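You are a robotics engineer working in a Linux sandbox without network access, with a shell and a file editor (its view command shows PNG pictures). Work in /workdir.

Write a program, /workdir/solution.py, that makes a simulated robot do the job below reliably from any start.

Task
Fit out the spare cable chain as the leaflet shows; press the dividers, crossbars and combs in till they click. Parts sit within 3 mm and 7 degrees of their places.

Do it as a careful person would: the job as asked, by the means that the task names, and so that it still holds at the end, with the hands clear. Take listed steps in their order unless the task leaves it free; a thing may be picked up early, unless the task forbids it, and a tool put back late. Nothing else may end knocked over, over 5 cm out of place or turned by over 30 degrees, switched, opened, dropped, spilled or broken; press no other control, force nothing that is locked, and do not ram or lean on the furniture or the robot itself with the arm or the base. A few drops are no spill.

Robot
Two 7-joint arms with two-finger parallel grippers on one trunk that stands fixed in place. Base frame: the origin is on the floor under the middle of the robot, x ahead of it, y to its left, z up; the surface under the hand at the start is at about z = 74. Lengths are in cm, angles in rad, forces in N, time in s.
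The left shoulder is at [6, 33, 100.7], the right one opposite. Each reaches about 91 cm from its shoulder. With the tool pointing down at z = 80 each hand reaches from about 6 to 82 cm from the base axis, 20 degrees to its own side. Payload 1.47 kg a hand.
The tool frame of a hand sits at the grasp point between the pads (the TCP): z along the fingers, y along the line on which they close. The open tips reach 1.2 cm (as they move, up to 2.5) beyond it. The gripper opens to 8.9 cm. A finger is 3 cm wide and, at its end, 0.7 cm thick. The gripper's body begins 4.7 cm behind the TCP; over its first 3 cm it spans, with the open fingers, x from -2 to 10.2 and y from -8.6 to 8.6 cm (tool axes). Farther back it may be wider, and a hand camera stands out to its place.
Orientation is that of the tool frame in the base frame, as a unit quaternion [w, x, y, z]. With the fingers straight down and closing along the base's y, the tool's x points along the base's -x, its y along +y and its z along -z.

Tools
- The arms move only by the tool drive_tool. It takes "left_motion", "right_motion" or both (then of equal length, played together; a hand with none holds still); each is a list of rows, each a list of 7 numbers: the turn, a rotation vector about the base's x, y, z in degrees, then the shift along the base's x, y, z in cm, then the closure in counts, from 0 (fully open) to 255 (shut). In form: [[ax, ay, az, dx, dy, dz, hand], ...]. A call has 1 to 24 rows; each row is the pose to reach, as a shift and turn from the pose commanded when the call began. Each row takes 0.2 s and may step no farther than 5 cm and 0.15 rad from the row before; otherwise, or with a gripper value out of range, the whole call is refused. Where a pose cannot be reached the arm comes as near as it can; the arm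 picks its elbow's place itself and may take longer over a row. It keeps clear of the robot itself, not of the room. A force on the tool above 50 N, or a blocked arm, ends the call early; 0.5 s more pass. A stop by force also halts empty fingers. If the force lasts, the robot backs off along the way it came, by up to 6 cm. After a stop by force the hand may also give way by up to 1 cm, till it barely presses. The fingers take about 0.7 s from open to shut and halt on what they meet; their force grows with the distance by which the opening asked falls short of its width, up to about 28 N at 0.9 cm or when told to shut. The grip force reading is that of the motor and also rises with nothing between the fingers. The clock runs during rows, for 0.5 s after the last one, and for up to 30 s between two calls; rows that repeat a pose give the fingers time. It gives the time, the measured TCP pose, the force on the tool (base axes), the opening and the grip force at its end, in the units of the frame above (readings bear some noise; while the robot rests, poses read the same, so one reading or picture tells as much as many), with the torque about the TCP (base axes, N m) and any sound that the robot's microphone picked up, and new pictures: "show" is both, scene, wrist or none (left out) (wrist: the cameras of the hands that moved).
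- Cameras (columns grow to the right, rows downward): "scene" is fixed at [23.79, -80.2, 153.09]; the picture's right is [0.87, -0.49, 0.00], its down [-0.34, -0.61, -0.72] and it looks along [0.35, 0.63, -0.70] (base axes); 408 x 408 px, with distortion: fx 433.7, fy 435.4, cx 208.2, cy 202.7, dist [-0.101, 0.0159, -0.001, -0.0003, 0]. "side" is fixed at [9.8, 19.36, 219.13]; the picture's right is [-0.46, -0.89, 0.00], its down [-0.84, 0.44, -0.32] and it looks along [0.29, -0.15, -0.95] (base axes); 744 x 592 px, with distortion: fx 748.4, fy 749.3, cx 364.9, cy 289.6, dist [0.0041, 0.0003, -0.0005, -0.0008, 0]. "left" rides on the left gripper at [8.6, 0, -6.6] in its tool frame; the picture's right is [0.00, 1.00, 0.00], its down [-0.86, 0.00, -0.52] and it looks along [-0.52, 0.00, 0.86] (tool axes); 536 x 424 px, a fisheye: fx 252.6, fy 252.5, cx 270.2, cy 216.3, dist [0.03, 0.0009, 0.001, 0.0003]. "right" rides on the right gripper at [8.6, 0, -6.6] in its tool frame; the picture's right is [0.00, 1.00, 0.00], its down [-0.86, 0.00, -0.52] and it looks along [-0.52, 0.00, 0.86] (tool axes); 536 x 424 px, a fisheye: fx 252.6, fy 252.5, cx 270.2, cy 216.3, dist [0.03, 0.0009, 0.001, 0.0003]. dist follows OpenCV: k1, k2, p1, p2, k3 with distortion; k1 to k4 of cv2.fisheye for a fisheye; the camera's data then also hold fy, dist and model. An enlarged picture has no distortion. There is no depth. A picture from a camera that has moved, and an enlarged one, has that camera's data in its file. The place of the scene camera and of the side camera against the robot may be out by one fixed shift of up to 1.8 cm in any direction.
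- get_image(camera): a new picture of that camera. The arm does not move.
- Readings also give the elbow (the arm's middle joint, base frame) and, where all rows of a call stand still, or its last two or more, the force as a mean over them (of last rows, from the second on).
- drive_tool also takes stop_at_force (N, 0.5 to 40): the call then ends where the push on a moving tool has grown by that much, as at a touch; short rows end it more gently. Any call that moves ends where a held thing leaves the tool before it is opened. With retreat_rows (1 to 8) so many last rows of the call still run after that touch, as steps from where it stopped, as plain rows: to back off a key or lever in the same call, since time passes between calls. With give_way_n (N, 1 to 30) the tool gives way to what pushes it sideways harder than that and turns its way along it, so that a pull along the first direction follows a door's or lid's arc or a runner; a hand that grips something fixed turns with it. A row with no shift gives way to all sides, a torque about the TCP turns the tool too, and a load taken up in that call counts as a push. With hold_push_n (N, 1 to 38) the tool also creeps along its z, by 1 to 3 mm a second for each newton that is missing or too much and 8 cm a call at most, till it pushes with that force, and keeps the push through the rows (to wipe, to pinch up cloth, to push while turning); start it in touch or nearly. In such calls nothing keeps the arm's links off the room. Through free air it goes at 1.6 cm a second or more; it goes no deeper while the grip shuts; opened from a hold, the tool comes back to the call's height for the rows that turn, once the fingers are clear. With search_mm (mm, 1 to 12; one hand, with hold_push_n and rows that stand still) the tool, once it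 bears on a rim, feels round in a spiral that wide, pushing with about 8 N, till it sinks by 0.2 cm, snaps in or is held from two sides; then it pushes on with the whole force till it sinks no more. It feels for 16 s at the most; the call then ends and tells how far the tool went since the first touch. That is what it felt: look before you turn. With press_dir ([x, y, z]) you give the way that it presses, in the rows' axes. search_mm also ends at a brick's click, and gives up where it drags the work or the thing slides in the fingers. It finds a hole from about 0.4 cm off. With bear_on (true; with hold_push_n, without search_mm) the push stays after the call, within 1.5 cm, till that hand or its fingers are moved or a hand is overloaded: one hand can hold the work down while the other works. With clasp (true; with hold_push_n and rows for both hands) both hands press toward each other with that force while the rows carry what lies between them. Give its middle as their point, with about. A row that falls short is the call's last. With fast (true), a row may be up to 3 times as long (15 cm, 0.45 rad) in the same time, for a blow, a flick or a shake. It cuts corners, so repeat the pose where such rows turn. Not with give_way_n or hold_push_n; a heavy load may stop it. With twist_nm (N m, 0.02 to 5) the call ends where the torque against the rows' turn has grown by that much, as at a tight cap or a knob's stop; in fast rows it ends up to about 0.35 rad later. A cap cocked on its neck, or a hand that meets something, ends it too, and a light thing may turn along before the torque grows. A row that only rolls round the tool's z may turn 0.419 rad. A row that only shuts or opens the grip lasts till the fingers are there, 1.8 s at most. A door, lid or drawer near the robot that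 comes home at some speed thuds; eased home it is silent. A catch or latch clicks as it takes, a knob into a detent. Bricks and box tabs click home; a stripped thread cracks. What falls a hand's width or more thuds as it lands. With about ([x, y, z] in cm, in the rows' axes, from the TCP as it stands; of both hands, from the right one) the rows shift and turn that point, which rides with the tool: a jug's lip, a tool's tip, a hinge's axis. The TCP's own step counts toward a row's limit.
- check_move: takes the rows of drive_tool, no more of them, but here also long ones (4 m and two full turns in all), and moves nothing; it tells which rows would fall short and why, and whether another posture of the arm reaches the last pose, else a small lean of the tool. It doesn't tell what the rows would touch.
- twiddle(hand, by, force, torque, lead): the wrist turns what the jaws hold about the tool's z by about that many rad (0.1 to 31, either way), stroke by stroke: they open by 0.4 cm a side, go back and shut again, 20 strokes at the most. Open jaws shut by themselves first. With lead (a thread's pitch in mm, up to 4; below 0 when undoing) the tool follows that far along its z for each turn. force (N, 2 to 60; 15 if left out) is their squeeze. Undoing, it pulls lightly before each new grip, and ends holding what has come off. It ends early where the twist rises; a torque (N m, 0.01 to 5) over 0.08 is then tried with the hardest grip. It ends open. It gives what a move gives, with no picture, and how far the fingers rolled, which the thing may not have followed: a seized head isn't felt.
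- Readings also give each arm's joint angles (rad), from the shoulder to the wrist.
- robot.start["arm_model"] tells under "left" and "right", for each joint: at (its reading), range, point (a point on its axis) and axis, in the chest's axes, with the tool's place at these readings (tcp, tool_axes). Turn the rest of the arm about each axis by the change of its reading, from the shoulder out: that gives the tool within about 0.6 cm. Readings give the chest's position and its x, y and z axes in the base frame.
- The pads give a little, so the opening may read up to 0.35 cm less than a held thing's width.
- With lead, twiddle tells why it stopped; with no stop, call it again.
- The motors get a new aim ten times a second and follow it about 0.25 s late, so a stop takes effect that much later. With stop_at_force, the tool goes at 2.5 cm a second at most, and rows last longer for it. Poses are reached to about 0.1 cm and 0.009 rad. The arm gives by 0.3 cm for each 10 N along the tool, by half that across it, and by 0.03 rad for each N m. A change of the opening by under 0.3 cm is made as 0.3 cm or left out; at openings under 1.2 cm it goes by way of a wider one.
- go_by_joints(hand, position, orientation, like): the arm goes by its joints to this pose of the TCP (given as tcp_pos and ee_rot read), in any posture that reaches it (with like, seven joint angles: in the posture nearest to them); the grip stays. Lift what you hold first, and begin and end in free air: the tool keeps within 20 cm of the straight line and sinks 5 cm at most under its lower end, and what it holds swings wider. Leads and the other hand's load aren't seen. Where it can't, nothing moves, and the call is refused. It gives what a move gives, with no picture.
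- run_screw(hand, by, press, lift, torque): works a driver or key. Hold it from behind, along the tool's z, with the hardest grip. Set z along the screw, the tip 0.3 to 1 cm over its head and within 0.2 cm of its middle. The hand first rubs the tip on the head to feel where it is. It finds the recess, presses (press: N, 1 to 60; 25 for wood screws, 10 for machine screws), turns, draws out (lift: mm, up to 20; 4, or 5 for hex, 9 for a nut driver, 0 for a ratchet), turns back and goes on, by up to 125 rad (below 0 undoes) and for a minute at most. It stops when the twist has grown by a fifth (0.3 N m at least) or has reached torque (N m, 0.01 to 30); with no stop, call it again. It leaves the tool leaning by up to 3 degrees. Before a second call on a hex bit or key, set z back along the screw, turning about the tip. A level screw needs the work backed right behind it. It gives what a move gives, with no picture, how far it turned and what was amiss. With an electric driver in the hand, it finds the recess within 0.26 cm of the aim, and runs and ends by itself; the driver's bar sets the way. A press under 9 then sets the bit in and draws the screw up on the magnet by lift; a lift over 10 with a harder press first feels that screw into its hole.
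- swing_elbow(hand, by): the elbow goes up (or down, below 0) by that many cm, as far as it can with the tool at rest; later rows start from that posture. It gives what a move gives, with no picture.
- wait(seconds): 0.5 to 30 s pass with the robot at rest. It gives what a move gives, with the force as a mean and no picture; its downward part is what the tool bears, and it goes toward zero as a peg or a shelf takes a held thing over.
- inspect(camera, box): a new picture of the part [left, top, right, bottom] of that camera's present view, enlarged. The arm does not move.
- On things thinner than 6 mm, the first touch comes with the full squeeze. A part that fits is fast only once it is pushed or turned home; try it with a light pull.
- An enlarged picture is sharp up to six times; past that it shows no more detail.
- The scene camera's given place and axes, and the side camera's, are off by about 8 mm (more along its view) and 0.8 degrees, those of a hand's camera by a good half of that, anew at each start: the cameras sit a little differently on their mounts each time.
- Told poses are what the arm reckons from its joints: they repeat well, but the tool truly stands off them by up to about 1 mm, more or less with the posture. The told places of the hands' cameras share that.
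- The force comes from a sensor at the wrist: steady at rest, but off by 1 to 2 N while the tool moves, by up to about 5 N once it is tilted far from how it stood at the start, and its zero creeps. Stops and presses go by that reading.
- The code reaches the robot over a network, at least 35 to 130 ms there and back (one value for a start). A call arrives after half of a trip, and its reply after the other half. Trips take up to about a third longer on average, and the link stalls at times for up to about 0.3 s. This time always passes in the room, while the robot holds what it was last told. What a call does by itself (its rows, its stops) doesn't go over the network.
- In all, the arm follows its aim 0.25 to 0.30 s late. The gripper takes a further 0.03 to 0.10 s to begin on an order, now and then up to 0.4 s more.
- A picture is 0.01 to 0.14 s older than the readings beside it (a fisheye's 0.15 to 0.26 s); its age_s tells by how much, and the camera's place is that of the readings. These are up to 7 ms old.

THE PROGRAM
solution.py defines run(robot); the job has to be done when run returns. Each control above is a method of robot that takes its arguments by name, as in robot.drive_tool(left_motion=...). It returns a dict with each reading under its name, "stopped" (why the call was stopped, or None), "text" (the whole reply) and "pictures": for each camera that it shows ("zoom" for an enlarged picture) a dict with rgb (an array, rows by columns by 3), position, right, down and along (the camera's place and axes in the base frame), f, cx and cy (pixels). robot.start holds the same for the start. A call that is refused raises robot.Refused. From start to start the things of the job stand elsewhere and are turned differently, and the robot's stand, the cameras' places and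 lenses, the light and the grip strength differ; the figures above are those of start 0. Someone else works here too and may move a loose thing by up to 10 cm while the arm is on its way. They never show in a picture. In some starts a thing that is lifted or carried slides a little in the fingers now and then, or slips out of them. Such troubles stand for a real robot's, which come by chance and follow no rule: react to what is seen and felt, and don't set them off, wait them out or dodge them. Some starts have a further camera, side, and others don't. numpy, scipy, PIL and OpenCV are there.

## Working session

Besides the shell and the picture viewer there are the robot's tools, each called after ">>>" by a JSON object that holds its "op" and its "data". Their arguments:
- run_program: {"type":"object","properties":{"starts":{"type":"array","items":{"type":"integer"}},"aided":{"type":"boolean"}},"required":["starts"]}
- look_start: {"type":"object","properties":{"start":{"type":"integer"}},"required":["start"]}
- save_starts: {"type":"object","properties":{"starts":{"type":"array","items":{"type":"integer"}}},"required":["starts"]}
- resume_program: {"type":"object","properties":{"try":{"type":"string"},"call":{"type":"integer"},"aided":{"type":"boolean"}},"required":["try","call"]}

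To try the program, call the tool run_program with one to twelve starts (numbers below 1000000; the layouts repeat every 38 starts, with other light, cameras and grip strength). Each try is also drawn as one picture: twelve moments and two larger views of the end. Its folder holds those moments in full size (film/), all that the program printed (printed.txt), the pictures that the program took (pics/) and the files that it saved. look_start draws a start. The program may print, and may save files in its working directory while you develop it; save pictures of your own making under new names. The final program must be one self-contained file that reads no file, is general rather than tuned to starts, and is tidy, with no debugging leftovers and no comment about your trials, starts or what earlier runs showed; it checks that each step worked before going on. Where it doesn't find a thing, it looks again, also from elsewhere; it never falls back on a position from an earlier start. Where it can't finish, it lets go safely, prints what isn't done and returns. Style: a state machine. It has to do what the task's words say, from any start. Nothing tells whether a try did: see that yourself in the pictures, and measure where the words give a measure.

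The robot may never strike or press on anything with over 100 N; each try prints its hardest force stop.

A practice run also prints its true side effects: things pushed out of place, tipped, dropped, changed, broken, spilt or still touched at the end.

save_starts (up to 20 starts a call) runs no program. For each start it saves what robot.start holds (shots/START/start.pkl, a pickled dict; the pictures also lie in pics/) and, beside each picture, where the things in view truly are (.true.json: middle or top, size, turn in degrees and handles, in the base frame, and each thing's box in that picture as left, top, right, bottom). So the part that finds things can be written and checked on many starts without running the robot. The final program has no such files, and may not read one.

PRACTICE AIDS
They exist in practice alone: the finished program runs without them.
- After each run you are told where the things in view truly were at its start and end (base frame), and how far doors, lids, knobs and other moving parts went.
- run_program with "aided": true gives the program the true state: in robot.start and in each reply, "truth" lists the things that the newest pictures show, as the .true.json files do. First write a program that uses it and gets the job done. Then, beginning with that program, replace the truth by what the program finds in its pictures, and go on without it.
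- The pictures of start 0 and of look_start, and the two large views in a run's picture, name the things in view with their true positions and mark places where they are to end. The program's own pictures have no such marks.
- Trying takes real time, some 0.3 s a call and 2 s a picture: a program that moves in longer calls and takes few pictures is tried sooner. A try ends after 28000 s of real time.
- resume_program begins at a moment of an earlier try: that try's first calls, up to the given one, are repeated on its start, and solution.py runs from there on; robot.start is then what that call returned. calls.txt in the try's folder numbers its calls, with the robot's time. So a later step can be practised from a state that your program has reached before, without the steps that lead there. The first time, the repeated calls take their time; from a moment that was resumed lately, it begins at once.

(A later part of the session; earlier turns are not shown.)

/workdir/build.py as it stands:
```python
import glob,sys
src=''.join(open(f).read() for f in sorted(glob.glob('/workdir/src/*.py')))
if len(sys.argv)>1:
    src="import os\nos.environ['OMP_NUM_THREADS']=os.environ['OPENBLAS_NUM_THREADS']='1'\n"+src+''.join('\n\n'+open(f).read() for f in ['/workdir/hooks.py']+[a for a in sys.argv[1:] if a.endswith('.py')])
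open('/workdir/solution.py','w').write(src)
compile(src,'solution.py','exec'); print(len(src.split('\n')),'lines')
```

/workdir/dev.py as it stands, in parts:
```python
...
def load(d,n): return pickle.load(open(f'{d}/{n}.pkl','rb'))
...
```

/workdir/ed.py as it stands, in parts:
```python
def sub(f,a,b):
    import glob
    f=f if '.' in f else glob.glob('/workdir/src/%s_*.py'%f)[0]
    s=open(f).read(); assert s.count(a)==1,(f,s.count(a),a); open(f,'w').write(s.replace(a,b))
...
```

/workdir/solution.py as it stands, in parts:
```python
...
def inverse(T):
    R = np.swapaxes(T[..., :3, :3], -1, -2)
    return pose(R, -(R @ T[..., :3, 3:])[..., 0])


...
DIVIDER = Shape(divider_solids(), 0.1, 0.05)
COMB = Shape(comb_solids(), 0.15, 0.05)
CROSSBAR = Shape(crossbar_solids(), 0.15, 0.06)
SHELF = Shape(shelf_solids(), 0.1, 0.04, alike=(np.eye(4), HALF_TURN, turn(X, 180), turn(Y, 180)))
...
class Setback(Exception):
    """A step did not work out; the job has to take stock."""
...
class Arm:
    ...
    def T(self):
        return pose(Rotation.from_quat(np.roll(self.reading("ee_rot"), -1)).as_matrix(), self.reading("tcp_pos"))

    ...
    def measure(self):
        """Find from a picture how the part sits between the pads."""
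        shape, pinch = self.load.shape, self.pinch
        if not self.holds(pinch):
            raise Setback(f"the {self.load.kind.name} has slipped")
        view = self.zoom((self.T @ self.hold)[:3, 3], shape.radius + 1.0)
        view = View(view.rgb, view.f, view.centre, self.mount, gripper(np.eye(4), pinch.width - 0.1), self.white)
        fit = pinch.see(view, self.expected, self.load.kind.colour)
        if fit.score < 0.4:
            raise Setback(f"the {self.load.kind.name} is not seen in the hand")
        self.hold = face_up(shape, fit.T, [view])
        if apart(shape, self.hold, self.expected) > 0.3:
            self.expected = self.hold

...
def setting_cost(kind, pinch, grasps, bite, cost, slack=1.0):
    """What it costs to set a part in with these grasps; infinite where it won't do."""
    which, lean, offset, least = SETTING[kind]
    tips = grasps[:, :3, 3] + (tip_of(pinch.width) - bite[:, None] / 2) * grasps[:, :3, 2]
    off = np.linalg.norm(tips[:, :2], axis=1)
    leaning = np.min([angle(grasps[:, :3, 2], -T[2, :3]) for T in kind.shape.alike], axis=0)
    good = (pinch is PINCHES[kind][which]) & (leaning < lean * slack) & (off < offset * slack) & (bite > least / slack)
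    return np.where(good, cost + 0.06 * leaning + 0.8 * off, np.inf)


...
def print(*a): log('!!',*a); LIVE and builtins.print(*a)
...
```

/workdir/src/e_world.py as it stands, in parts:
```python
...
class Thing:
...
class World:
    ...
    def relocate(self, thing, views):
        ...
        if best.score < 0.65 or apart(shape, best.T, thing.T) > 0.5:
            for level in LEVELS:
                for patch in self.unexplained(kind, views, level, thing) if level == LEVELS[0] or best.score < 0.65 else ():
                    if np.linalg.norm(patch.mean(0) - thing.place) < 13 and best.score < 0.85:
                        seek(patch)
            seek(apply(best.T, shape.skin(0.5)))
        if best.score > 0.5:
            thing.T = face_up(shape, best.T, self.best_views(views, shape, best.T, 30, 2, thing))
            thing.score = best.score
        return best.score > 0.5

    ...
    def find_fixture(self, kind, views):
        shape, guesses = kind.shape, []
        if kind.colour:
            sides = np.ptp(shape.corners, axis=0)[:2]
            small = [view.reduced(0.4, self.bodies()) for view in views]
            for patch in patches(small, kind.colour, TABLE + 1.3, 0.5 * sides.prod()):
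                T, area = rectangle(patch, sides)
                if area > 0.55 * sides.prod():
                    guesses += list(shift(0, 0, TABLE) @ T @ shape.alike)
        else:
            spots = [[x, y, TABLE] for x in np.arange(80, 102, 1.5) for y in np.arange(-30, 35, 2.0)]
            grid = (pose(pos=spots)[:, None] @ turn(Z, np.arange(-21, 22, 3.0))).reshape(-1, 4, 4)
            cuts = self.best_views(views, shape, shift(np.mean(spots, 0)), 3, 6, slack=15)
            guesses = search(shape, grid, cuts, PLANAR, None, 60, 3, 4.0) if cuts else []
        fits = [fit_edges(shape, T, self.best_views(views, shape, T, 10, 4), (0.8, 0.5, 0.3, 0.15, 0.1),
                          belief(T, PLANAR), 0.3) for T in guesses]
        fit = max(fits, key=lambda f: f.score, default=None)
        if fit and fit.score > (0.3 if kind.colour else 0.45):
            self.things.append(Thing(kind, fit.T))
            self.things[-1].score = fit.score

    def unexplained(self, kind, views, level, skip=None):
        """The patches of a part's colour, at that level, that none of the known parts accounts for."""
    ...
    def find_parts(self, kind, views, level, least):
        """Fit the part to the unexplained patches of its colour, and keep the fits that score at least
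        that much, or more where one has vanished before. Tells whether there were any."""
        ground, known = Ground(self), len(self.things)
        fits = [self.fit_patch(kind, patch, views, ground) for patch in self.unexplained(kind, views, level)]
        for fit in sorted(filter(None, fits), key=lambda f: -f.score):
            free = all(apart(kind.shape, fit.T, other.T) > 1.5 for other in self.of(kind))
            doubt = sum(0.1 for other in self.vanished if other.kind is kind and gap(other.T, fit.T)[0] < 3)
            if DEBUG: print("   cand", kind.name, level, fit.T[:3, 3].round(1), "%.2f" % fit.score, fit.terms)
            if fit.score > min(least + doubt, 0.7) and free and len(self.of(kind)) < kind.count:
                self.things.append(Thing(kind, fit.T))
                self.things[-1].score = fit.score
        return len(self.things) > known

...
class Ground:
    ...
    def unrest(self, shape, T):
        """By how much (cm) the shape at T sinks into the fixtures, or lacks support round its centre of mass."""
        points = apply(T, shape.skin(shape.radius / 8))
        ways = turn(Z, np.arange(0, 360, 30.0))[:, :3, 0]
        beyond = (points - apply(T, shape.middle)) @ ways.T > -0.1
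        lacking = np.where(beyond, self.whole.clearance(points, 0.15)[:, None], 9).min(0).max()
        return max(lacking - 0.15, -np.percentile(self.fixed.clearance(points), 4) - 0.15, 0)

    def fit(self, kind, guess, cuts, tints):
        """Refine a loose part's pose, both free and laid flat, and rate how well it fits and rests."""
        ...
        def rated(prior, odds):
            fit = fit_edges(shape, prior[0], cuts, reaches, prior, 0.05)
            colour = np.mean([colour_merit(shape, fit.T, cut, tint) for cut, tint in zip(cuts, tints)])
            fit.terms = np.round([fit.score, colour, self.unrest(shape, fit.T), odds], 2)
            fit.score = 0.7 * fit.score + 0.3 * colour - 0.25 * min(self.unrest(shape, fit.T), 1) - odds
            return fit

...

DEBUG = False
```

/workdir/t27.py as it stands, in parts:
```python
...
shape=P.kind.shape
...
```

```bash
cd /workdir && sed -n 1,270p src/h_job.py
```

```text
# ---------------------------------------------------------------------------
# The job, as a state machine: each state is a method that returns the next one.
# ---------------------------------------------------------------------------
ORDER = (DIVIDERS, SHELVES, CROSSBARS, COMBS)
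ENTRY = {DIVIDERS: 0.65, SHELVES: 1.8, CROSSBARS: 0.7, COMBS: 0.65}     # height over its seat at which a part enters
# Places (x, y to the arm's own side) and forward leans of the camera for a survey, and shifts for further ones.
SPOTS = np.array([(60, 42, 12), (76, 42, 22), (76, 14, 22), (60, 14, 12), (43, 14, 9), (43, 42, 9)], float)
SPOT_SHIFTS = np.array([(0, 0, 0), (-6, -13, 0), (-3, 9, 8)], float)
PRESSES = (8, 14, 19, 24, 28, 32, 36)   # N
TRIALS = ((0.13, 0), (-0.13, 0), (0, 0.2), (0, -0.2), (0.26, 0), (-0.26, 0))    # shifts for a shelf that does not enter
PATIENCE = 20       # setbacks in a row before the job is given up


class Job:
    def __init__(self, robot):
        self.link = Link(robot)
        self.arms = [Arm(self.link, hand) for hand in HANDS]
        self.world = World()
        self.state = self.calibrate
        self.thing = self.arm = self.plan = self.seat = None
        self.surveys = self.fresh_surveys = self.setbacks = self.clicks = self.pops = 0

    def run(self):
        while self.state:
            try:
                self.state = self.state()
            except Setback as setback:
                print(f"{self.state.__name__}: {setback}")
                self.setbacks += 1
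                if self.thing:
                    self.thing.setbacks += 1
                self.state = self.recover if self.setbacks < PATIENCE + 6 else None
            self.heed_pops()
        for kind in ORDER:
            if self.open_seats(kind):
                print(f"Not done: {len(self.open_seats(kind))} x {kind.name}")

    # -- what is to be done ---------------------------------------------------
    def open_seats(self, kind):
        taken = [thing.seat for thing in self.world.of(kind) if thing.seat is not None]
        return [seat for seat in SEATS[kind] if all(gap(seat, other)[0] > 1 for other in taken)]

    def due(self):
        """The kind of part whose turn it is."""
        return next((kind for kind in ORDER if self.open_seats(kind)), None)

    def heed_pops(self):
        """A pop tells that one of the clicked parts near the hand has come loose."""
        if self.link.pops > self.pops:
            self.pops, self.clicks = self.link.pops, self.link.clicks
            for thing in self.world.things:
                if thing.seat is not None and thing.kind is not SHELVES:
                    thing.shaken |= bool(np.linalg.norm((thing.T - self.arm.T)[:2, 3]) < thing.shape.radius + 3)

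    def planner(self, thing=None):
        thing = thing or self.thing
        ready = thing.kind is self.due() and not set(self.world.strays()) - {thing}
        return Planner(self.world, self.arms, thing, self.open_seats(thing.kind) if ready else [])

    # -- getting about --------------------------------------------------------
    def other(self, arm):
        return self.arms[self.arms.index(arm) - 1]

    def rise(self, arm):
        if arm.aim[2, 3] < SAFE - 1.5:
            arm.glide(above(arm, arm.aim))

    def swing(self, arm, goal, q):
        """Go to the goal by the joints; by way of another posture if something is in the way."""
        joints, relief = arm.joints, self.world.relief(arm.load)

        def clear(first, last):
            poses = joints.forward(np.linspace(first, last, 24))[0][2:-2]
            load = apply(poses @ arm.hold, arm.load.shape.skin(1.0)) if arm.load else poses[:, :3, 3]
            return (relief.clearance(load, 1.2).min() > 1.5
                    and fits_in(relief, raised(poses, -1.5), arm.opening, 1.0).all())

        vias = RANDOM.normal(arm.q + RANDOM.uniform(0.1, 0.9, (600, 1)) * (q - arm.q), RANDOM.uniform(0.1, 0.5, (600, 1)))
        vias = np.clip(vias, joints.low + 0.2, joints.high - 0.2)
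        stops = joints.forward(vias)[0]
        costs = sum(gap(T, stops)[0] + 10 * np.linalg.norm(vias - angles, axis=1) for T, angles in ((arm.T, arm.q), (goal, q)))
        usable = (stops[:, 2, 3] > SAFE + 3) & (stops[:, 0, 3] > 32) & (joints.stretch(stops) < joints.SPAN - 1)
        ways = [[]] + [[(stops[k], vias[k])] for k in np.argsort(costs) if usable[k]]
        refusals = 0
        for way in ways:
            way = way + [(goal, q)]
            postures = [arm.q] + [angles for _, angles in way]
            if refusals < 5 and all(map(clear, postures, postures[1:])):
                try:
                    for T, angles in way:
                        arm.swing(T, angles)
                    return
                except Refusal:
                    refusals += 1
        raise Setback(f"the {arm.hand} arm finds no free way")

    def travel(self, arm, goal, q=None, alone=True):
        """Take the arm to a pose at a safe height, with the other one out of its way."""
        if alone:
            self.park(self.other(arm))
        self.rise(arm)
        if q is None:
            (q,), (strain,) = arm.joints.postures(goal[None, None])
            if not np.isfinite(strain):
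                raise Setback(f"the {arm.hand} arm cannot reach its goal")
        self.swing(arm, goal, q)

    def park(self, arm):
        if gap(arm.aim, arm.home)[0] > 1:
            self.travel(arm, arm.home, alone=False)

    def visit(self, arm, spot):
        x, y, lean = spot
        turned = HALF_TURN @ turn(Y, lean) @ DOWN
        self.travel(arm, shift(np.array([x, y * arm.side, TABLE + 39]) - apply(turned, MOUNT[:3, 3])) @ turned)

    # -- states: looking ------------------------------------------------------
    def calibrate(self):
        for arm in self.arms[::-1]:
            for spot in SPOTS[[5, 0, 4, 1]]:
                if arm.trust < 0.76:
                    self.visit(arm, spot)
                    arm.calibrate()
        return self.survey

    def survey(self):
        views = []
        for arm in self.arms:
            own = []
            for spot in SPOTS + SPOT_SHIFTS[self.surveys % len(SPOT_SHIFTS)]:
                self.visit(arm, spot)
                own += [arm.picture(box_) for box_ in ((85, 15, 315, 245), (225, 15, 455, 245))]
            arm.white = table_colour([view.rgb for view in own])
            views += [View(view.rgb, view.f, view.centre, view.T, view.blockers, arm.white) for view in own]
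        self.surveys += 1
        self.fresh_surveys += 1
        self.world.update(views)
        return self.choose

    def choose(self):
        """Settle on the next part: one that has come loose or lies in the chain, else the handiest that is due."""
        world, kind = self.world, self.due()
        self.thing = next((thing for thing in world.things if thing.shaken), None)
        if self.setbacks >= PATIENCE:
            return self.finish
        if self.thing:
            return self.revisit
        if kind is None:
            return self.finish
        wanted = world.strays() or [thing for thing in world.of(kind) if thing.seat is None]
        if self.fresh_surveys < (0 if not world.missing() else 2 if wanted else 4):
            return self.survey
        if not wanted:
            return self.finish
        self.thing = min(wanted, key=lambda thing: 2 * thing.setbacks + 6 * bool(world.burdens(thing))
                         + world.crowding(thing) - thing.place[2])
        return self.locate

    def look_at(self, radii):
        """Close views of the part from two sides; one pair for each radius."""
        thing, planner = self.thing, self.planner()
        points = apply(thing.T, thing.shape.skin(thing.shape.radius / 3))
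        lookouts = [(arm, found) for arm in self.arms for found in [planner.lookout(arm, thing.place, points)] if found]
        if not lookouts:
            raise Setback(f"no view of the {thing.kind.name}")
        arm, (poses, q, _) = min(lookouts, key=lambda entry: entry[1][2] - 0.01 * entry[0].side * thing.place[1])
        self.arm = arm
        self.travel(arm, poses[0], q)
        for radius in radii:
            views = []
            for T in poses:
                arm.glide(T)
                views.append(arm.zoom(thing.place, thing.shape.radius + radius))
            yield views
            poses = poses[::-1]

    def locate(self):
        if self.setbacks >= PATIENCE:
            return self.finish
        expected = self.thing.place
        for views in self.look_at((5, 13)):
            if self.world.relocate(self.thing, views):
                if np.linalg.norm(self.thing.place - expected) < 2.5:
                    return self.decide
                self.setbacks += 0.25
                return self.locate
        self.world.things.remove(self.thing)
        self.world.vanished.append(self.thing)
        self.world.update(views)
        self.fresh_surveys = 1
        raise Setback(f"the {self.thing.kind.name} is not where it was")

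    def decide(self):
        """Plan how to get hold of the part, or first shift it or take off what lies over it."""
        thing, planner = self.thing, self.planner()
        if self.clicked() and apart(thing.shape, thing.T, self.world.chain @ self.seat) < 0.6:
            return self.check
        for burden in self.world.burdens(thing):
            if burden.setbacks <= thing.setbacks:
                self.thing = burden
                self.setbacks += 0.25
                return self.locate
        pick = planner.pick()
        cost = pick.cost - 4 * (not planner.seats) if pick else np.inf
        nudge = planner.nudge(cost) if cost > 10 else None
        cover = self.world.cover(thing)
        if cover and cost > 10 and min(cost, nudge.cost if nudge else cost) + 2 * self.setbacks > 22:
            cover.seat, cover.clipped, self.thing = None, True, cover
            return self.locate
        if nudge and nudge.cost + 7 < cost + thing.setbacks:
            self.plan = nudge
            return self.nudge
        if pick is None:
            raise Setback(f"no way to get at the {thing.kind.name}")
        self.plan = pick
        return self.pick

    def approach(self, arm, tool, q, opening):
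        """Stop short of a tool pose at the part, and look whether it is still as it was. Gives the
        pose, corrected by what the arm's own camera sees."""
        thing, self.arm = self.thing, arm
        self.travel(arm, above(arm, back(tool, HOVER)), q)
        arm.jaws(opening)
        arm.glide(back(tool, HOVER))
        view = arm.zoom(thing.place, thing.shape.radius + 2.5)
        fit = self.world.verify(thing, thing.T, view, [0.17, 0.17, 0.04])
        if fit is None:
            return tool
        if fit.score < 0.45 or apart(thing.shape, fit.T, thing.T) > 0.7:
            raise Setback(f"the {thing.kind.name} does not lie as it did")
        return fit.T @ inverse(thing.T) @ tool

    # -- states: getting hold of a part ---------------------------------------
    def pick(self):
        thing, plan = self.thing, self.plan
        arm = plan.arm
        thing.misses.append(thing.T @ plan.grasp)
        tool = self.approach(arm, thing.T @ plan.grasp, plan.q, plan.opening)
        arm.glide(back(tool, 3.0))
        if arm.move(tool, 0.3, stop_at_force=5) and gap(arm.T, tool)[0] > 0.25:
            raise Setback(f"the fingers met something on their way to the {thing.kind.name}")
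        if plan.pinch.rate(plan.grasp[None])[0][0] < 0.45:
            arm.touch_down(back(tool, -0.3), plan.pinch.dip(plan.opening) - 0.05)
        arm.grip(thing, plan.pinch, inverse(arm.T) @ tool @ inverse(plan.grasp))
        if arm.move(raised(arm.aim, 4), 0.5, stop_at_force=35 if thing.clipped else 12):
            raise Setback(f"the {thing.kind.name} is caught or has slipped")
        self.rise(arm)
        thing.misses, thing.jams, thing.clipped = [], [], False
        return self.measure

    def nudge(self):
        """Slide the part to an open place with the shut finger tips."""
        thing, plan = self.thing, self.plan
        arm = plan.arm
        thing.misses.append(plan.first)
        tool = self.approach(arm, plan.first, plan.q, 0)
        arm.glide(back(tool, 3.0))
        if arm.move(back(tool, 0.25 + 0.25 * plan.drag), 0.3, stop_at_force=4):
            raise Setback(f"the fingers met something near the {thing.kind.name}")
        arm.touch_down(back(tool, -0.2 - 0.3 * plan.drag), 0.04 * (not plan.drag))
        start, way = arm.T, (plan.last - plan.first)[:3, 3]
        length = np.linalg.norm(way)
        if plan.drag:
            arm.drag(plan.last @ inverse(plan.first) @ start)
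        else:
            arm.move(shift(way + 0.3 * unit(way)) @ arm.aim, 0.4 if length > 3 else 0.2, stop_at_force=6)
        share = (arm.T - start)[:3, 3] @ way / length ** 2
        if share < 0.7:
```

```bash
cd /workdir && sed -n 270,530p src/h_job.py
```

```text
        if share < 0.7:
            thing.jams.append(way)
        thing.T = blend(thing.T, plan.end, share)
        arm.move(shift(-0.3 * (not plan.drag) * unit(way)) @ back(arm.T, 0.1))
        arm.glide(back(arm.aim, 4))
        self.setbacks += 0.5
        return self.locate

    def measure(self):
        """See how the part sits in the hand, and choose what to do with it."""
        arm, planner = self.arm, self.planner()
        arm.measure()
        grasp = inverse(arm.hold)
        bite, _, cost = arm.pinch.rate(grasp[None])
        cost = setting_cost(self.thing.kind, arm.pinch, grasp[None], bite, cost, 1.5)
        costs, seats = planner.settings(arm, arm.pinch, grasp[None], cost, -0.15)
        if np.isfinite(costs[0]):
            self.seat = seats[0]
            return self.carry
        self.plan = planner.passing(arm, arm.pinch, grasp) if planner.seats else None
        return self.hand_over if self.plan else self.lay

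    def hand_over(self):
        _, pinch, taking, (part, q_giver, q_taker) = self.plan
        thing, giver, taker = self.thing, self.arm, self.other(self.arm)
        giving = part @ inverse(giver.hold)
        self.travel(giver, giving, q_giver)
        giver.measure()
        part = giver.T @ giver.hold
        taker.jaws(pinch.width + 1.0)
        self.travel(taker, shift(0, 8 * taker.side, 0) @ back(part @ taking, 7), q_taker, alone=False)
        taker.glide(back(part @ taking, 5))
        view = taker.zoom(part[:3, 3], thing.shape.radius + 1.5).reduced(1, gripper(giver.T, giver.opening))
        fit = fit_edges(thing.shape, best_shift(thing.shape, part, [view], [0.12] * 3, 0.06), [view],
                        (0.15, 0.12, 0.08, 0.06, 0.05), belief(part, [0.02] * 3 + [0.08] * 3))
        if fit.score > 0.45:
            part = fit.T
        taker.glide(back(part @ taking, 3))
        if taker.move(part @ taking, 0.3, stop_at_force=5):
            taker.glide(back(taker.aim, 6))
            raise Setback("the hands met")
        try:
            taker.grip(thing, pinch, inverse(taking))
        except Setback:
            taker.glide(back(taker.aim, 6))
            raise
        self.arm = taker
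        giver.release(1.0)
        giver.glide(back(giver.aim, 6))
        giver.glide(shift(0, 8 * giver.side, 0) @ giver.aim)
        self.park(giver)
        return self.measure

    def leave(self, arm):
        """Open the jaws, and take the part to lie on whatever is under them."""
        thing = arm.load
        thing.T = self.world.relief(thing).settled(thing.shape, (arm.T @ arm.hold)[None])[0]
        arm.release(1.0)

    def lay(self):
        """Lay the part down at an open place that both arms reach."""
        arm = self.arm
        found = self.planner().laying(arm, inverse(arm.hold))
        if not found:
            raise Setback(f"no place to lay the {self.thing.kind.name} down")
        part, q = found
        tool = part @ inverse(arm.hold)
        self.travel(arm, above(arm, tool), q)
        arm.glide(raised(tool, 1.2))
        arm.move(raised(tool, -0.1), 0.15, stop_at_force=4)
        self.leave(arm)
        arm.glide(back(arm.aim, 4))
        self.setbacks += 0.5
        self.thing.lays += 1
        return self.locate if self.planner().seats else self.choose

    # -- states: putting it in ------------------------------------------------
    def seated(self):
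        """The tool's pose with the held part at its seat."""
        return self.world.chain @ self.seat @ inverse(self.arm.hold)

    def carry(self):
        arm = self.arm
        tool = self.seated()
        over = above(arm, tool)
        self.travel(arm, over, arm.joints.postures(np.array([[over, tool]]))[0][0])
        return self.align

    def align(self):
        """Over the seat, see the chain and the part with the same camera."""
        arm, world = self.arm, self.world
        for height in (7.0, 2.5):
            arm.glide(raised(self.seated(), ENTRY[self.thing.kind] + height))
            place = (world.chain @ self.seat)[:3, 3]
            world.refit_chain([arm.zoom(place, 9)], place, self.thing)
            if height > 5:
                arm.measure()
        return self.insert

    def proud(self):
        """How high the held part is over its seat."""
        return (self.arm.T @ self.arm.hold - self.world.chain @ self.seat)[2, 3]

    def clicked(self):
        return self.link.clicks > self.clicks

    def feel(self):
        """Feel for the place with the held part. Tells whether it sank in or is held from two sides."""
        touch = self.proud()
        held = self.arm.move(self.arm.aim, hold_push_n=8, search_mm=5, press_dir=[0, 0, -1])
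        self.arm.relax()
        return self.proud() < (0.6 if held or self.proud() < touch - 0.24 else 0.4)

    def sink(self):
        """Let the held part, which touches its place, slide in; feel for the place if it does not."""
        for force in (8, 9, 10):
            if self.proud() < 0.3 or self.clicked() or self.arm.bear(force):
                break
        return self.proud() < 0.3 or self.clicked() or self.feel()

    def insert(self):
        """Lower the part into its place. A shelf, which could lever the dividers out, is not pressed: if
        it comes down on them it is lifted and tried a little to one side."""
        arm, shelf = self.arm, self.thing.kind is SHELVES
        self.clicks = self.link.clicks
        for x, y in ((0, 0), *TRIALS[:shelf * len(TRIALS)]):
            goal = shift(x, y, 0) @ self.seated()
            arm.glide(raised(goal, ENTRY[self.thing.kind] + 0.4))
            arm.move(raised(goal, -0.2), 0.12, stop_at_force=5)
            if self.proud() < 0.4 or (not shelf and self.sink()) or self.clicked():
                return self.let_go if shelf else self.press
            arm.glide(raised(arm.aim, ENTRY[self.thing.kind] + 0.4 - self.proud()))
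        raise Setback(f"the {self.thing.kind.name} does not go in")

    def force_home(self):
        """Press straight down, harder and harder, till there is a click or the tool slips."""
        arm, start = self.arm, self.arm.T
        for force in PRESSES:
            if self.clicked() or gap(start, arm.T)[0] > 0.6 or arm.bear(force):
                break
        arm.move(arm.T)
        arm.relax()

    def press(self):
        """Press the held part home. If it does not give at all, it may stand on the rim after all."""
        touch = self.proud()
        self.force_home()
        if not self.clicked() and self.proud() > touch - 0.3:
            self.feel()
            self.force_home()
        return self.let_go

    def let_go(self):
        arm = self.arm
        self.thing.T = self.world.chain @ self.seat
        arm.release(0.6)
        arm.glide(back(arm.aim, 2.5), 1.0)
        arm.glide(raised(arm.aim, 5))
        return self.check

    def in_place(self, views):
        thing = self.thing
        fits = filter(None, (self.world.verify(thing, thing.T, view, [0.1, 0.1, 0.08]) for view in views))
        return any(fit.score > 0.55 and apart(thing.shape, fit.T, thing.T) < 0.45 for fit in fits)

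    def check(self):
        """See that the part sits in its place, and that it has clicked."""
        arm, thing = self.arm, self.thing
        if not self.in_place([arm.zoom(thing.place, thing.shape.radius + 1.5)]):
            views = next(self.look_at((4,)))
            self.world.refit_chain(views, thing.place, thing)
            thing.T = self.world.chain @ self.seat
            if not self.in_place(views):
                raise Setback(f"the {thing.kind.name} is not in its place")
        if thing.kind is not SHELVES and not self.clicked():
            return self.push
        thing.seat, self.setbacks, self.clicks = self.seat, 0, self.link.clicks
        return self.choose

    def revisit(self):
        """Go back to a fitted part that may have come loose, unless another one covers it."""
        thing = self.thing
        if not self.planner().pushing():
            thing.shaken = False
            return self.choose
        self.seat, thing.seat = thing.seat, None
        self.clicks = self.link.clicks
        if not self.in_place(next(self.look_at((4,)))):
            thing.shaken = False
            raise Setback(f"the {thing.kind.name} has left its place")
        return self.push

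    def push(self):
        """Press a part that stands in its place home with the shut finger tips."""
        thing, shaken = self.thing, self.thing.shaken
        thing.shaken = False
        found = self.planner().pushing()
        if not found:
            raise Setback(f"no way to press the {thing.kind.name}")
        self.arm, tool, q = found
        tool = self.approach(self.arm, tool, q, 0)
        self.arm.glide(raised(tool, 3))
        self.arm.glide(raised(tool, 0.8))
        if self.arm.move(raised(tool, -0.3), 0.12, stop_at_force=5) and (self.arm.T - tool)[2, 3] < 0.5:
            self.force_home()
        self.arm.glide(raised(self.arm.aim, 7.5))
        if shaken:
            self.clicks = -1    # one that was fast all along takes the push without a sound
        if not self.clicked():
            raise Setback(f"the {thing.kind.name} does not click")
        return self.check

    # -- states: after a setback, and at the end ------------------------------
    def recover(self):
        """Draw back, and go on from whatever is the case."""
        lost = False
        for arm in self.arms:
            arm.aim = arm.T
            if arm.load:
                arm.jaws(0)
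                lost = arm.opening < 0.15
                if lost:
                    self.leave(arm)
            if arm.aim[2, 3] < SAFE - 1.5:
                arm.glide(raised(arm.aim, 2) if arm.load else back(arm.aim, 3), 1.0)
                self.rise(arm)
        self.arm = next((arm for arm in self.arms if arm.load), self.arm)
        if self.arm and self.arm.load:
            if self.setbacks >= PATIENCE + 2 or self.thing.setbacks % 5 == 0:
                return self.put_down
            return self.measure if self.thing.setbacks % 5 < 3 and self.setbacks < PATIENCE else self.lay
        if self.setbacks % 5 >= 4 and not lost:
            return self.survey
        return self.locate if self.thing in self.world.things and (lost or self.thing.setbacks % 2) else self.choose

    def put_down(self):
        """Lower whatever the hand holds straight down till it rests, and let go."""
        arm = self.arm
        arm.move(raised(arm.aim, TABLE - arm.aim[2, 3]), 0.4, stop_at_force=4)
        self.leave(arm)
        arm.glide(raised(arm.aim, 4))
        return self.locate

    def finish(self):
        for arm in self.arms:
            self.park(arm)
        return None


def run(robot):
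    Job(robot).run()
```

```bash
cd /workdir && cat lg.sh sb.sh rs.sh ed.py rp.py; grep -n '!!' runs/047_start1*/log.txt | cut -c1-160
```

```text
#!/bin/bash
# lg.sh RUN [all]  : condensed log
d=/workdir/runs/$1; [ -d $d ] || d=$(ls -d /workdir/runs/$1* | tail -1)
if [ -z "$2" ]; then grep -v "^#" $d/log.txt | cut -c1-230; else awk -v a=$2 -v b=$3 '/^#[0-9]/{n=substr($1,2)+0} n>=a&&n<=b' $d/log.txt | grep -v " pic " | sed 's/stopped in row \([0-9]*\) ([a-z]* hand): /STOP\1 /; s/the force on the tool changed by as much as was asked.*got/force/; s/; the commanded pose is now the measured one//; s/.stop_at_force./sf/' | cut -c1-260; fi
#!/bin/bash
# sb.sh RUN [before] [after]: context of setbacks
./lg.sh $1 | cut -c1-175 | grep -B${2:-4} -A${3:-3} '^!!'
#!/bin/bash
# rs.sh RUN CALL STATE CAP : build a resume version
cat > x.py <<EOT
RESUME='/workdir/runs/$1/st/$(printf %04d $2)_$3.pkl'; CAP=$4
_ls=load_state
def load_state(p,r):
    j=_ls(p,r); j.setbacks=0
    for t in j.world.things: t.setbacks=0
    return j
$5
EOT
ls /workdir/runs/$1/st/$(printf %04d $2)_$3.pkl && python build.py x.py
def sub(f,a,b):
    import glob
    f=f if '.' in f else glob.glob('/workdir/src/%s_*.py'%f)[0]
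    s=open(f).read(); assert s.count(a)==1,(f,s.count(a),a); open(f,'w').write(s.replace(a,b))
def between(f,a,b,new):
    import glob
    f=f if '.' in f else glob.glob('/workdir/src/%s_*.py'%f)[0]
    s=open(f).read(); assert s.count(a)==1,(f,s.count(a),a); i=s.index(a); j=s.index(b,i+1) if b else len(s); open(f,'w').write(s[:i]+new+s[j:])
# replay helper: exec(open('rp.py').read()); job=replay(run,call,until)
OFFLINE=True
exec(open('/workdir/dv.py').read()); exec(compile(open('/workdir/hooks.py').read(),'hooks.py','exec')); hook_states()
class Done(BaseException): pass
def rundir(r): return sorted(glob.glob('/workdir/runs/%03d_start%s'%(int(str(r).split('_')[0]),str(r).split('_')[1]+'' if '_' in str(r) else '*')))[0]
def tape(r):
    out=[]
    with open(rundir(r)+'/tape.pkl','rb') as f:
        try:
            while True: out.append(pickle.load(f))
        except EOFError: pass
    return out
def unpackr(r): return {**r,'pictures':{k:{**p,'rgb':cv2.imdecode(p['rgb'],1)} for k,p in r['pictures'].items()}}
class Tape:
    class Refused(Exception): pass
    def __init__(s,r,n,until): s.t=[e for e in tape(r) if e[0]>n or (e[0]==n and isinstance(e[2],str))]; s.until=until; s.last=None
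    def __getattr__(s,tool):
        def f(**a):
            if not s.t or s.t[0][0]>s.until: raise Done('end of tape')
            if tool=='drive_tool' and s.t[0][1]!=tool and s.last: return {**s.last,'stopped':None,'text':''}
            while tool!='drive_tool' and s.t[0][1]=='drive_tool' and len(s.t)>1: s.t.pop(0)
            n,t,r=s.t.pop(0); NCALL[0]=n-(not isinstance(r,str)); s.last=r
            if t!=tool: raise Done('diverged at %d: %s instead of %s'%(n,tool,t))
            if isinstance(r,str): raise s.Refused(r)
            return unpackr(r)
        return f
def state(r,n,name='',until=9999):
    f=[f for f in sorted(glob.glob(rundir(r)+'/st/*%s.pkl'%name),key=os.path.getmtime) if int(os.path.basename(f)[:4])<=n]
    n0=int(os.path.basename(f[-1])[:4]); f=[g for g in f if int(os.path.basename(g)[:4])==n0][0]
    return load_state(f,Tape(r,n0,until))
def replay(r,n,until,name=''):
    job=state(r,n,name,until)
    try: job.run()
    except Done as e: log(e)
    return job
def showfits(fits=None,size=420,cols=4,gamma=.6,out='v/a.png'):
    ims=[]
    for n,name,f in FITS if fits is None else fits:
        for k,v in enumerate(f.views):
            im=overlay(v,[(f.shapes[k] if isinstance(f.shapes,list) else f.shapes,f.T)],gamma,size/v.size.max()); cv2.putText(im,'%d %s %.2f'%(n,name,f.score),(2,14),0,.5,(255,0,255),1); ims.append(im[:size,:size])
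    mont(ims,out,min(cols,len(ims)))
def topview(W,centre,r=14,extra=(),px=420):
    R=W.relief(); u,v=((np.array(centre[:2])-AREA[0])/R.CELL).astype(int); n=int(r/R.CELL)
    H=np.pad(R.heights,n,constant_values=73)[v:v+2*n,u:u+2*n]; im=cv2.applyColorMap(np.clip((H-73.5)*60,0,255).astype(np.uint8),cv2.COLORMAP_VIRIDIS); im=cv2.resize(im,(px,px),interpolation=cv2.INTER_NEAREST)
    for pts,col in extra:
        q=((pts[:,:2]-np.array(centre[:2])+r)*px/2/r).astype(np.int32); cv2.polylines(im,[cv2.convexHull(q)],True,col,1)
    return np.ascontiguousarray(im[::-1])
def nudgeview(job,d,r=14):
    t=job.thing; tp=probes(0)[0][0]
    return topview(job.world,t.place,r,[(apply(d.first,tp),(0,0,255)),(apply(d.last,tp),(0,128,255))]+[(apply(d.end,s),(255,255,255)) for s in t.shape.solids])
runs/047_start124/log.txt:758:!! pick: the left hand has lost what it held
runs/047_start124/log.txt:973:!! pick: the left hand has lost what it held
runs/047_start124/log.txt:1042:!! insert: the comb does not go in
runs/047_start125/log.txt:586:!! pick: the jaws shut to 0.0 cm on the crossbar, not to 2.2
runs/047_start125/log.txt:665:!! pick: the left arm fell 0.5 cm and 1 degrees short
runs/047_start126/log.txt:166:!! insert: the divider does not go in
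runs/047_start126/log.txt:195:!! insert: the divider does not go in
runs/047_start126/log.txt:224:!! insert: the divider does not go in
runs/047_start126/log.txt:230:!! lay: no place to lay the divider down
runs/047_start126/log.txt:234:!! lay: no place to lay the divider down
runs/047_start126/log.txt:262:!! pick: the fingers met something on their way to the divider
runs/047_start126/log.txt:344:!! insert: the divider does not go in
runs/047_start126/log.txt:373:!! insert: the divider does not go in
runs/047_start126/log.txt:430:!! insert: the divider does not go in
runs/047_start126/log.txt:488:!! insert: the divider does not go in
runs/047_start126/log.txt:814:!! pick: the fingers met something on their way to the divider
runs/047_start126/log.txt:837:!! pick: the fingers met something on their way to the divider
runs/047_start126/log.txt:978:!! insert: the divider does not go in
runs/047_start126/log.txt:984:!! lay: no place to lay the divider down
runs/047_start126/log.txt:988:!! lay: no place to lay the divider down
runs/047_start126/log.txt:1000:!! Not done: 4 x divider
runs/047_start126/log.txt:1001:!! Not done: 2 x shelf
runs/047_start126/log.txt:1002:!! Not done: 5 x crossbar
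runs/047_start126/log.txt:1003:!! Not done: 2 x comb
runs/047_start127/log.txt:409:!! measure: the divider is not seen in the hand
runs/047_start127/log.txt:415:!! measure: the divider is not seen in the hand
runs/047_start127/log.txt:421:!! measure: the divider is not seen in the hand
runs/047_start127/log.txt:425:!! lay: no place to lay the divider down
runs/047_start127/log.txt:429:!! lay: no place to lay the divider down
runs/047_start127/log.txt:699:!! pick: the fingers met something on their way to the crossbar
runs/047_start127/log.txt:952:!! push: the crossbar does not click
runs/047_start129/log.txt:857:!! carry: the left arm was stopped: stopped (left hand): the held thing left the tool; the commanded pose is now the measured one
runs/047_start129/log.txt:995:!! align: the left arm fell 0.5 cm and 0 degrees short
runs/047_start130/log.txt:127:!! insert: the divider does not go in
runs/047_start130/log.txt:200:!! push: the divider does not click
runs/047_start131/log.txt:159:!! measure: the divider is not seen in the hand
runs/047_start131/log.txt:636:!! pick: the fingers met something on their way to the crossbar
runs/047_start131/log.txt:1084:!! insert: the comb does not go in
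runs/047_start131/log.txt:1113:!! insert: the comb does not go in
runs/047_start131/log.txt:1142:!! insert: the comb does not go in
runs/047_start131/log.txt:1148:!! lay: no place to lay the comb down
runs/047_start131/log.txt:1152:!! lay: no place to lay the comb down
runs/047_start133/log.txt:145:!! lay: the right arm was stopped: stopped (right hand): the held thing left the tool; the commanded pose is now the measured one
runs/047_start133/log.txt:767:!! pick: the jaws shut to 0.0 cm on the crossbar, not to 2.2
runs/047_start133/log.txt:798:!! pick: the left hand has lost what it held
```

```bash
cd /workdir && sed -n 372,440p runs/047_start127/log.txt | grep -v '^#' | cut -c1-220; echo; sed -n 130,175p runs/047_start131/log.txt | grep -v '^#' | cut -c1-220; grep -h ' see ' runs/04[67]_*/log.txt runs/039*/log.txt | awk '{print $3}' | tr -d n | sort -n | head -40 | tr '\n' ' '
```

```text
    relocate True 0.79 d[ 0.46 -0.27  0.  ] r[ 0.  -0.   3.4] at [78.05 -2.74 74.46] tilt 97  (1.9s)
== decide divider call 335 cpu 86 setbacks 1.5
    pick right pass pinch0 cost 8.0 gap 0.8 tilt 22 bite 0.63 (0.9s)
== pick divider call 335 cpu 87 setbacks 1.5
    verify 0.85 n230 d[ 0.07  0.01 -0.  ] r[ 0.  -0.2  0.5]  (0.0s)
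== measure divider call 345 cpu 87 setbacks 1.5
    see 0.63 n202 d[-0.   -0.03  0.  ] r[-0.1  0.  -0. ] hold [-1.52  0.01  1.98]  (0.2s)
== hand_over divider call 347 cpu 87 setbacks 1.5
    see 0.74 n202 d[ 0.02 -0.03  0.01] r[ 0.8  0.6 -0.1] hold [-1.5   0.    1.99]  (0.2s)
== measure divider call 363 cpu 88 setbacks 1.5
    see 0.37 n11 d[ 0. -0.  0.] r[-0. -0.  0.] hold [-1.2  -0.    3.08]  (0.2s)
!! measure: the divider is not seen in the hand
== recover divider call 365 cpu 88 setbacks 2.5
== measure divider call 366 cpu 88 setbacks 2.5
    see 0.38 n11 d[ 0. -0.  0.] r[-0. -0.  0.] hold [-1.2  -0.    3.08]  (0.2s)
!! measure: the divider is not seen in the hand
== recover divider call 368 cpu 88 setbacks 3.5
== measure divider call 369 cpu 88 setbacks 3.5
    see 0.35 n11 d[ 0. -0.  0.] r[-0.  -0.1  0. ] hold [-1.2  -0.    3.08]  (0.2s)
!! measure: the divider is not seen in the hand
== recover divider call 371 cpu 88 setbacks 4.5
== lay divider call 372 cpu 88 setbacks 4.5
!! lay: no place to lay the divider down
== recover divider call 372 cpu 88 setbacks 5.5
== lay divider call 373 cpu 88 setbacks 5.5
!! lay: no place to lay the divider down
== recover divider call 373 cpu 88 setbacks 6.5
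== put_down divider call 374 cpu 88 setbacks 6.5
== locate divider call 378 cpu 89 setbacks 6.5

    verify 0.80 n238 d[0.04 0.01 0.05] r[-0.   0.2  0. ]  (0.0s)
== choose divider call 133 cpu 28 setbacks 0
== locate divider call 133 cpu 28 setbacks 0
    relocate True 0.87 d[ 0.04 -0.08 -0.01] r[-0.  -0.  -0.1] at [47.76 -6.94 74.43] tilt 97  (0.3s)
== decide divider call 142 cpu 28 setbacks 0
    pick right pass pinch0 cost 4.1 gap 1.3 tilt 1 bite 0.93 (10.3s)
== pick divider call 142 cpu 39 setbacks 0
    verify 0.82 n264 d[-0.    0.06  0.06] r[-0.1  0.4 -0.1]  (0.0s)
== measure divider call 152 cpu 39 setbacks 0
    see 0.25 n215 d[0.   0.02 0.  ] r[ 0.  -0.   0.3] hold [-2.39  0.    2.24]  (0.3s)
!! measure: the divider is not seen in the hand
== recover divider call 154 cpu 39 setbacks 1
== locate divider call 156 cpu 39 setbacks 1
    relocate True 0.79 d[ 0.07  1.06 -0.01] r[  -0.4   -0.3 -140.3] at [47.79 -5.82 74.44] tilt 97  (2.0s)
== decide divider call 163 cpu 42 setbacks 1
    pick right pass pinch0 cost 4.1 gap 1.3 tilt 1 bite 0.93 (11.0s)
== pick divider call 163 cpu 53 setbacks 1
11 11 11 52 54 56 56 56 56 57 58 58 59 59 59 60 60 60 60 61 61 61 61 62 62 62 62 62 62 62 63 63 64 64 65 65 65 65 66 66 
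```

```bash
cd /workdir && cp -r src old/src_ctx14a && python - <<'E'
from ed import *
sub('f','''        if fit.score < 0.4:
            raise Setback(f"the {self.load.kind.name} is not seen in the hand")
''','''        if fit.count < 30:      # the fingers hide it, and the opening tells that it is there
            return
        if fit.score < 0.4:
            raise Setback(f"the {self.load.kind.name} is not seen in the hand")
''')
sub('g','''    return np.where(good, cost + 0.06 * leaning + 0.8 * off, np.inf)
''','''    hidden = np.maximum(-inverse(grasps)[:, 0, 3] - 0.3 * kind.shape.radius, 0)    # behind the fingers
    return np.where(good, cost + 0.06 * leaning + 0.8 * off + 2 * hidden, np.inf)
''')
sub('e','''            thing.score = best.score
''','')
sub('e','''            self.things.append(Thing(kind, fit.T))
            self.things[-1].score = fit.score

    def unexplained''','''            self.things.append(Thing(kind, fit.T))

    def unexplained''')
sub('e','''            if DEBUG: print("   cand", kind.name, level, fit.T[:3, 3].round(1), "%.2f" % fit.score, fit.terms)
''','')
sub('e','''                self.things[-1].score = fit.score
''','')
sub('e','''            fit.terms = np.round([fit.score, colour, self.unrest(shape, fit.T), odds], 2)
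''','')
sub('e','''

DEBUG = False
''','')
E
python build.py; tail -3 src/e_world.py; awk 'length>120{print FILENAME": "FNR": "length}' src/*.py; python -m pyflakes solution.py 2>&1 | head; python -c "
exec(open('solution.py').read())
print(DIVIDER.radius,SHELF.radius,COMB.radius,CROSSBAR.radius)"
```

```text
2535 lines
        heights = np.append(self.fixed.clearance(apply(best.T, shape.skin(shape.radius / 8)), -0.15), 0)
        best.T = shift(0, 0, max(-np.percentile(heights[heights > -0.5], 4) - 0.04, 0)) @ best.T
        return best
src/e_world.py: 96: 121
src/e_world.py: 118: 121
src/e_world.py: 245: 124
src/e_world.py: 316: 124
src/f_arm.py: 77: 126
src/f_arm.py: 167: 121
src/f_arm.py: 278: 126
src/g_plan.py: 20: 121
src/g_plan.py: 33: 124
src/g_plan.py: 56: 128
src/g_plan.py: 68: 123
src/g_plan.py: 94: 126
src/g_plan.py: 115: 121
src/g_plan.py: 126: 124
src/g_plan.py: 214: 124
src/g_plan.py: 364: 121
src/g_plan.py: 387: 124
src/g_plan.py: 389: 121
src/g_plan.py: 395: 122
src/g_plan.py: 462: 122
src/h_job.py: 80: 122
src/h_job.py: 83: 127
python3.13: No module named pyflakes
2.5632011235952596 2.6551836094703507 4.830113870293329 5.94474557908074
```

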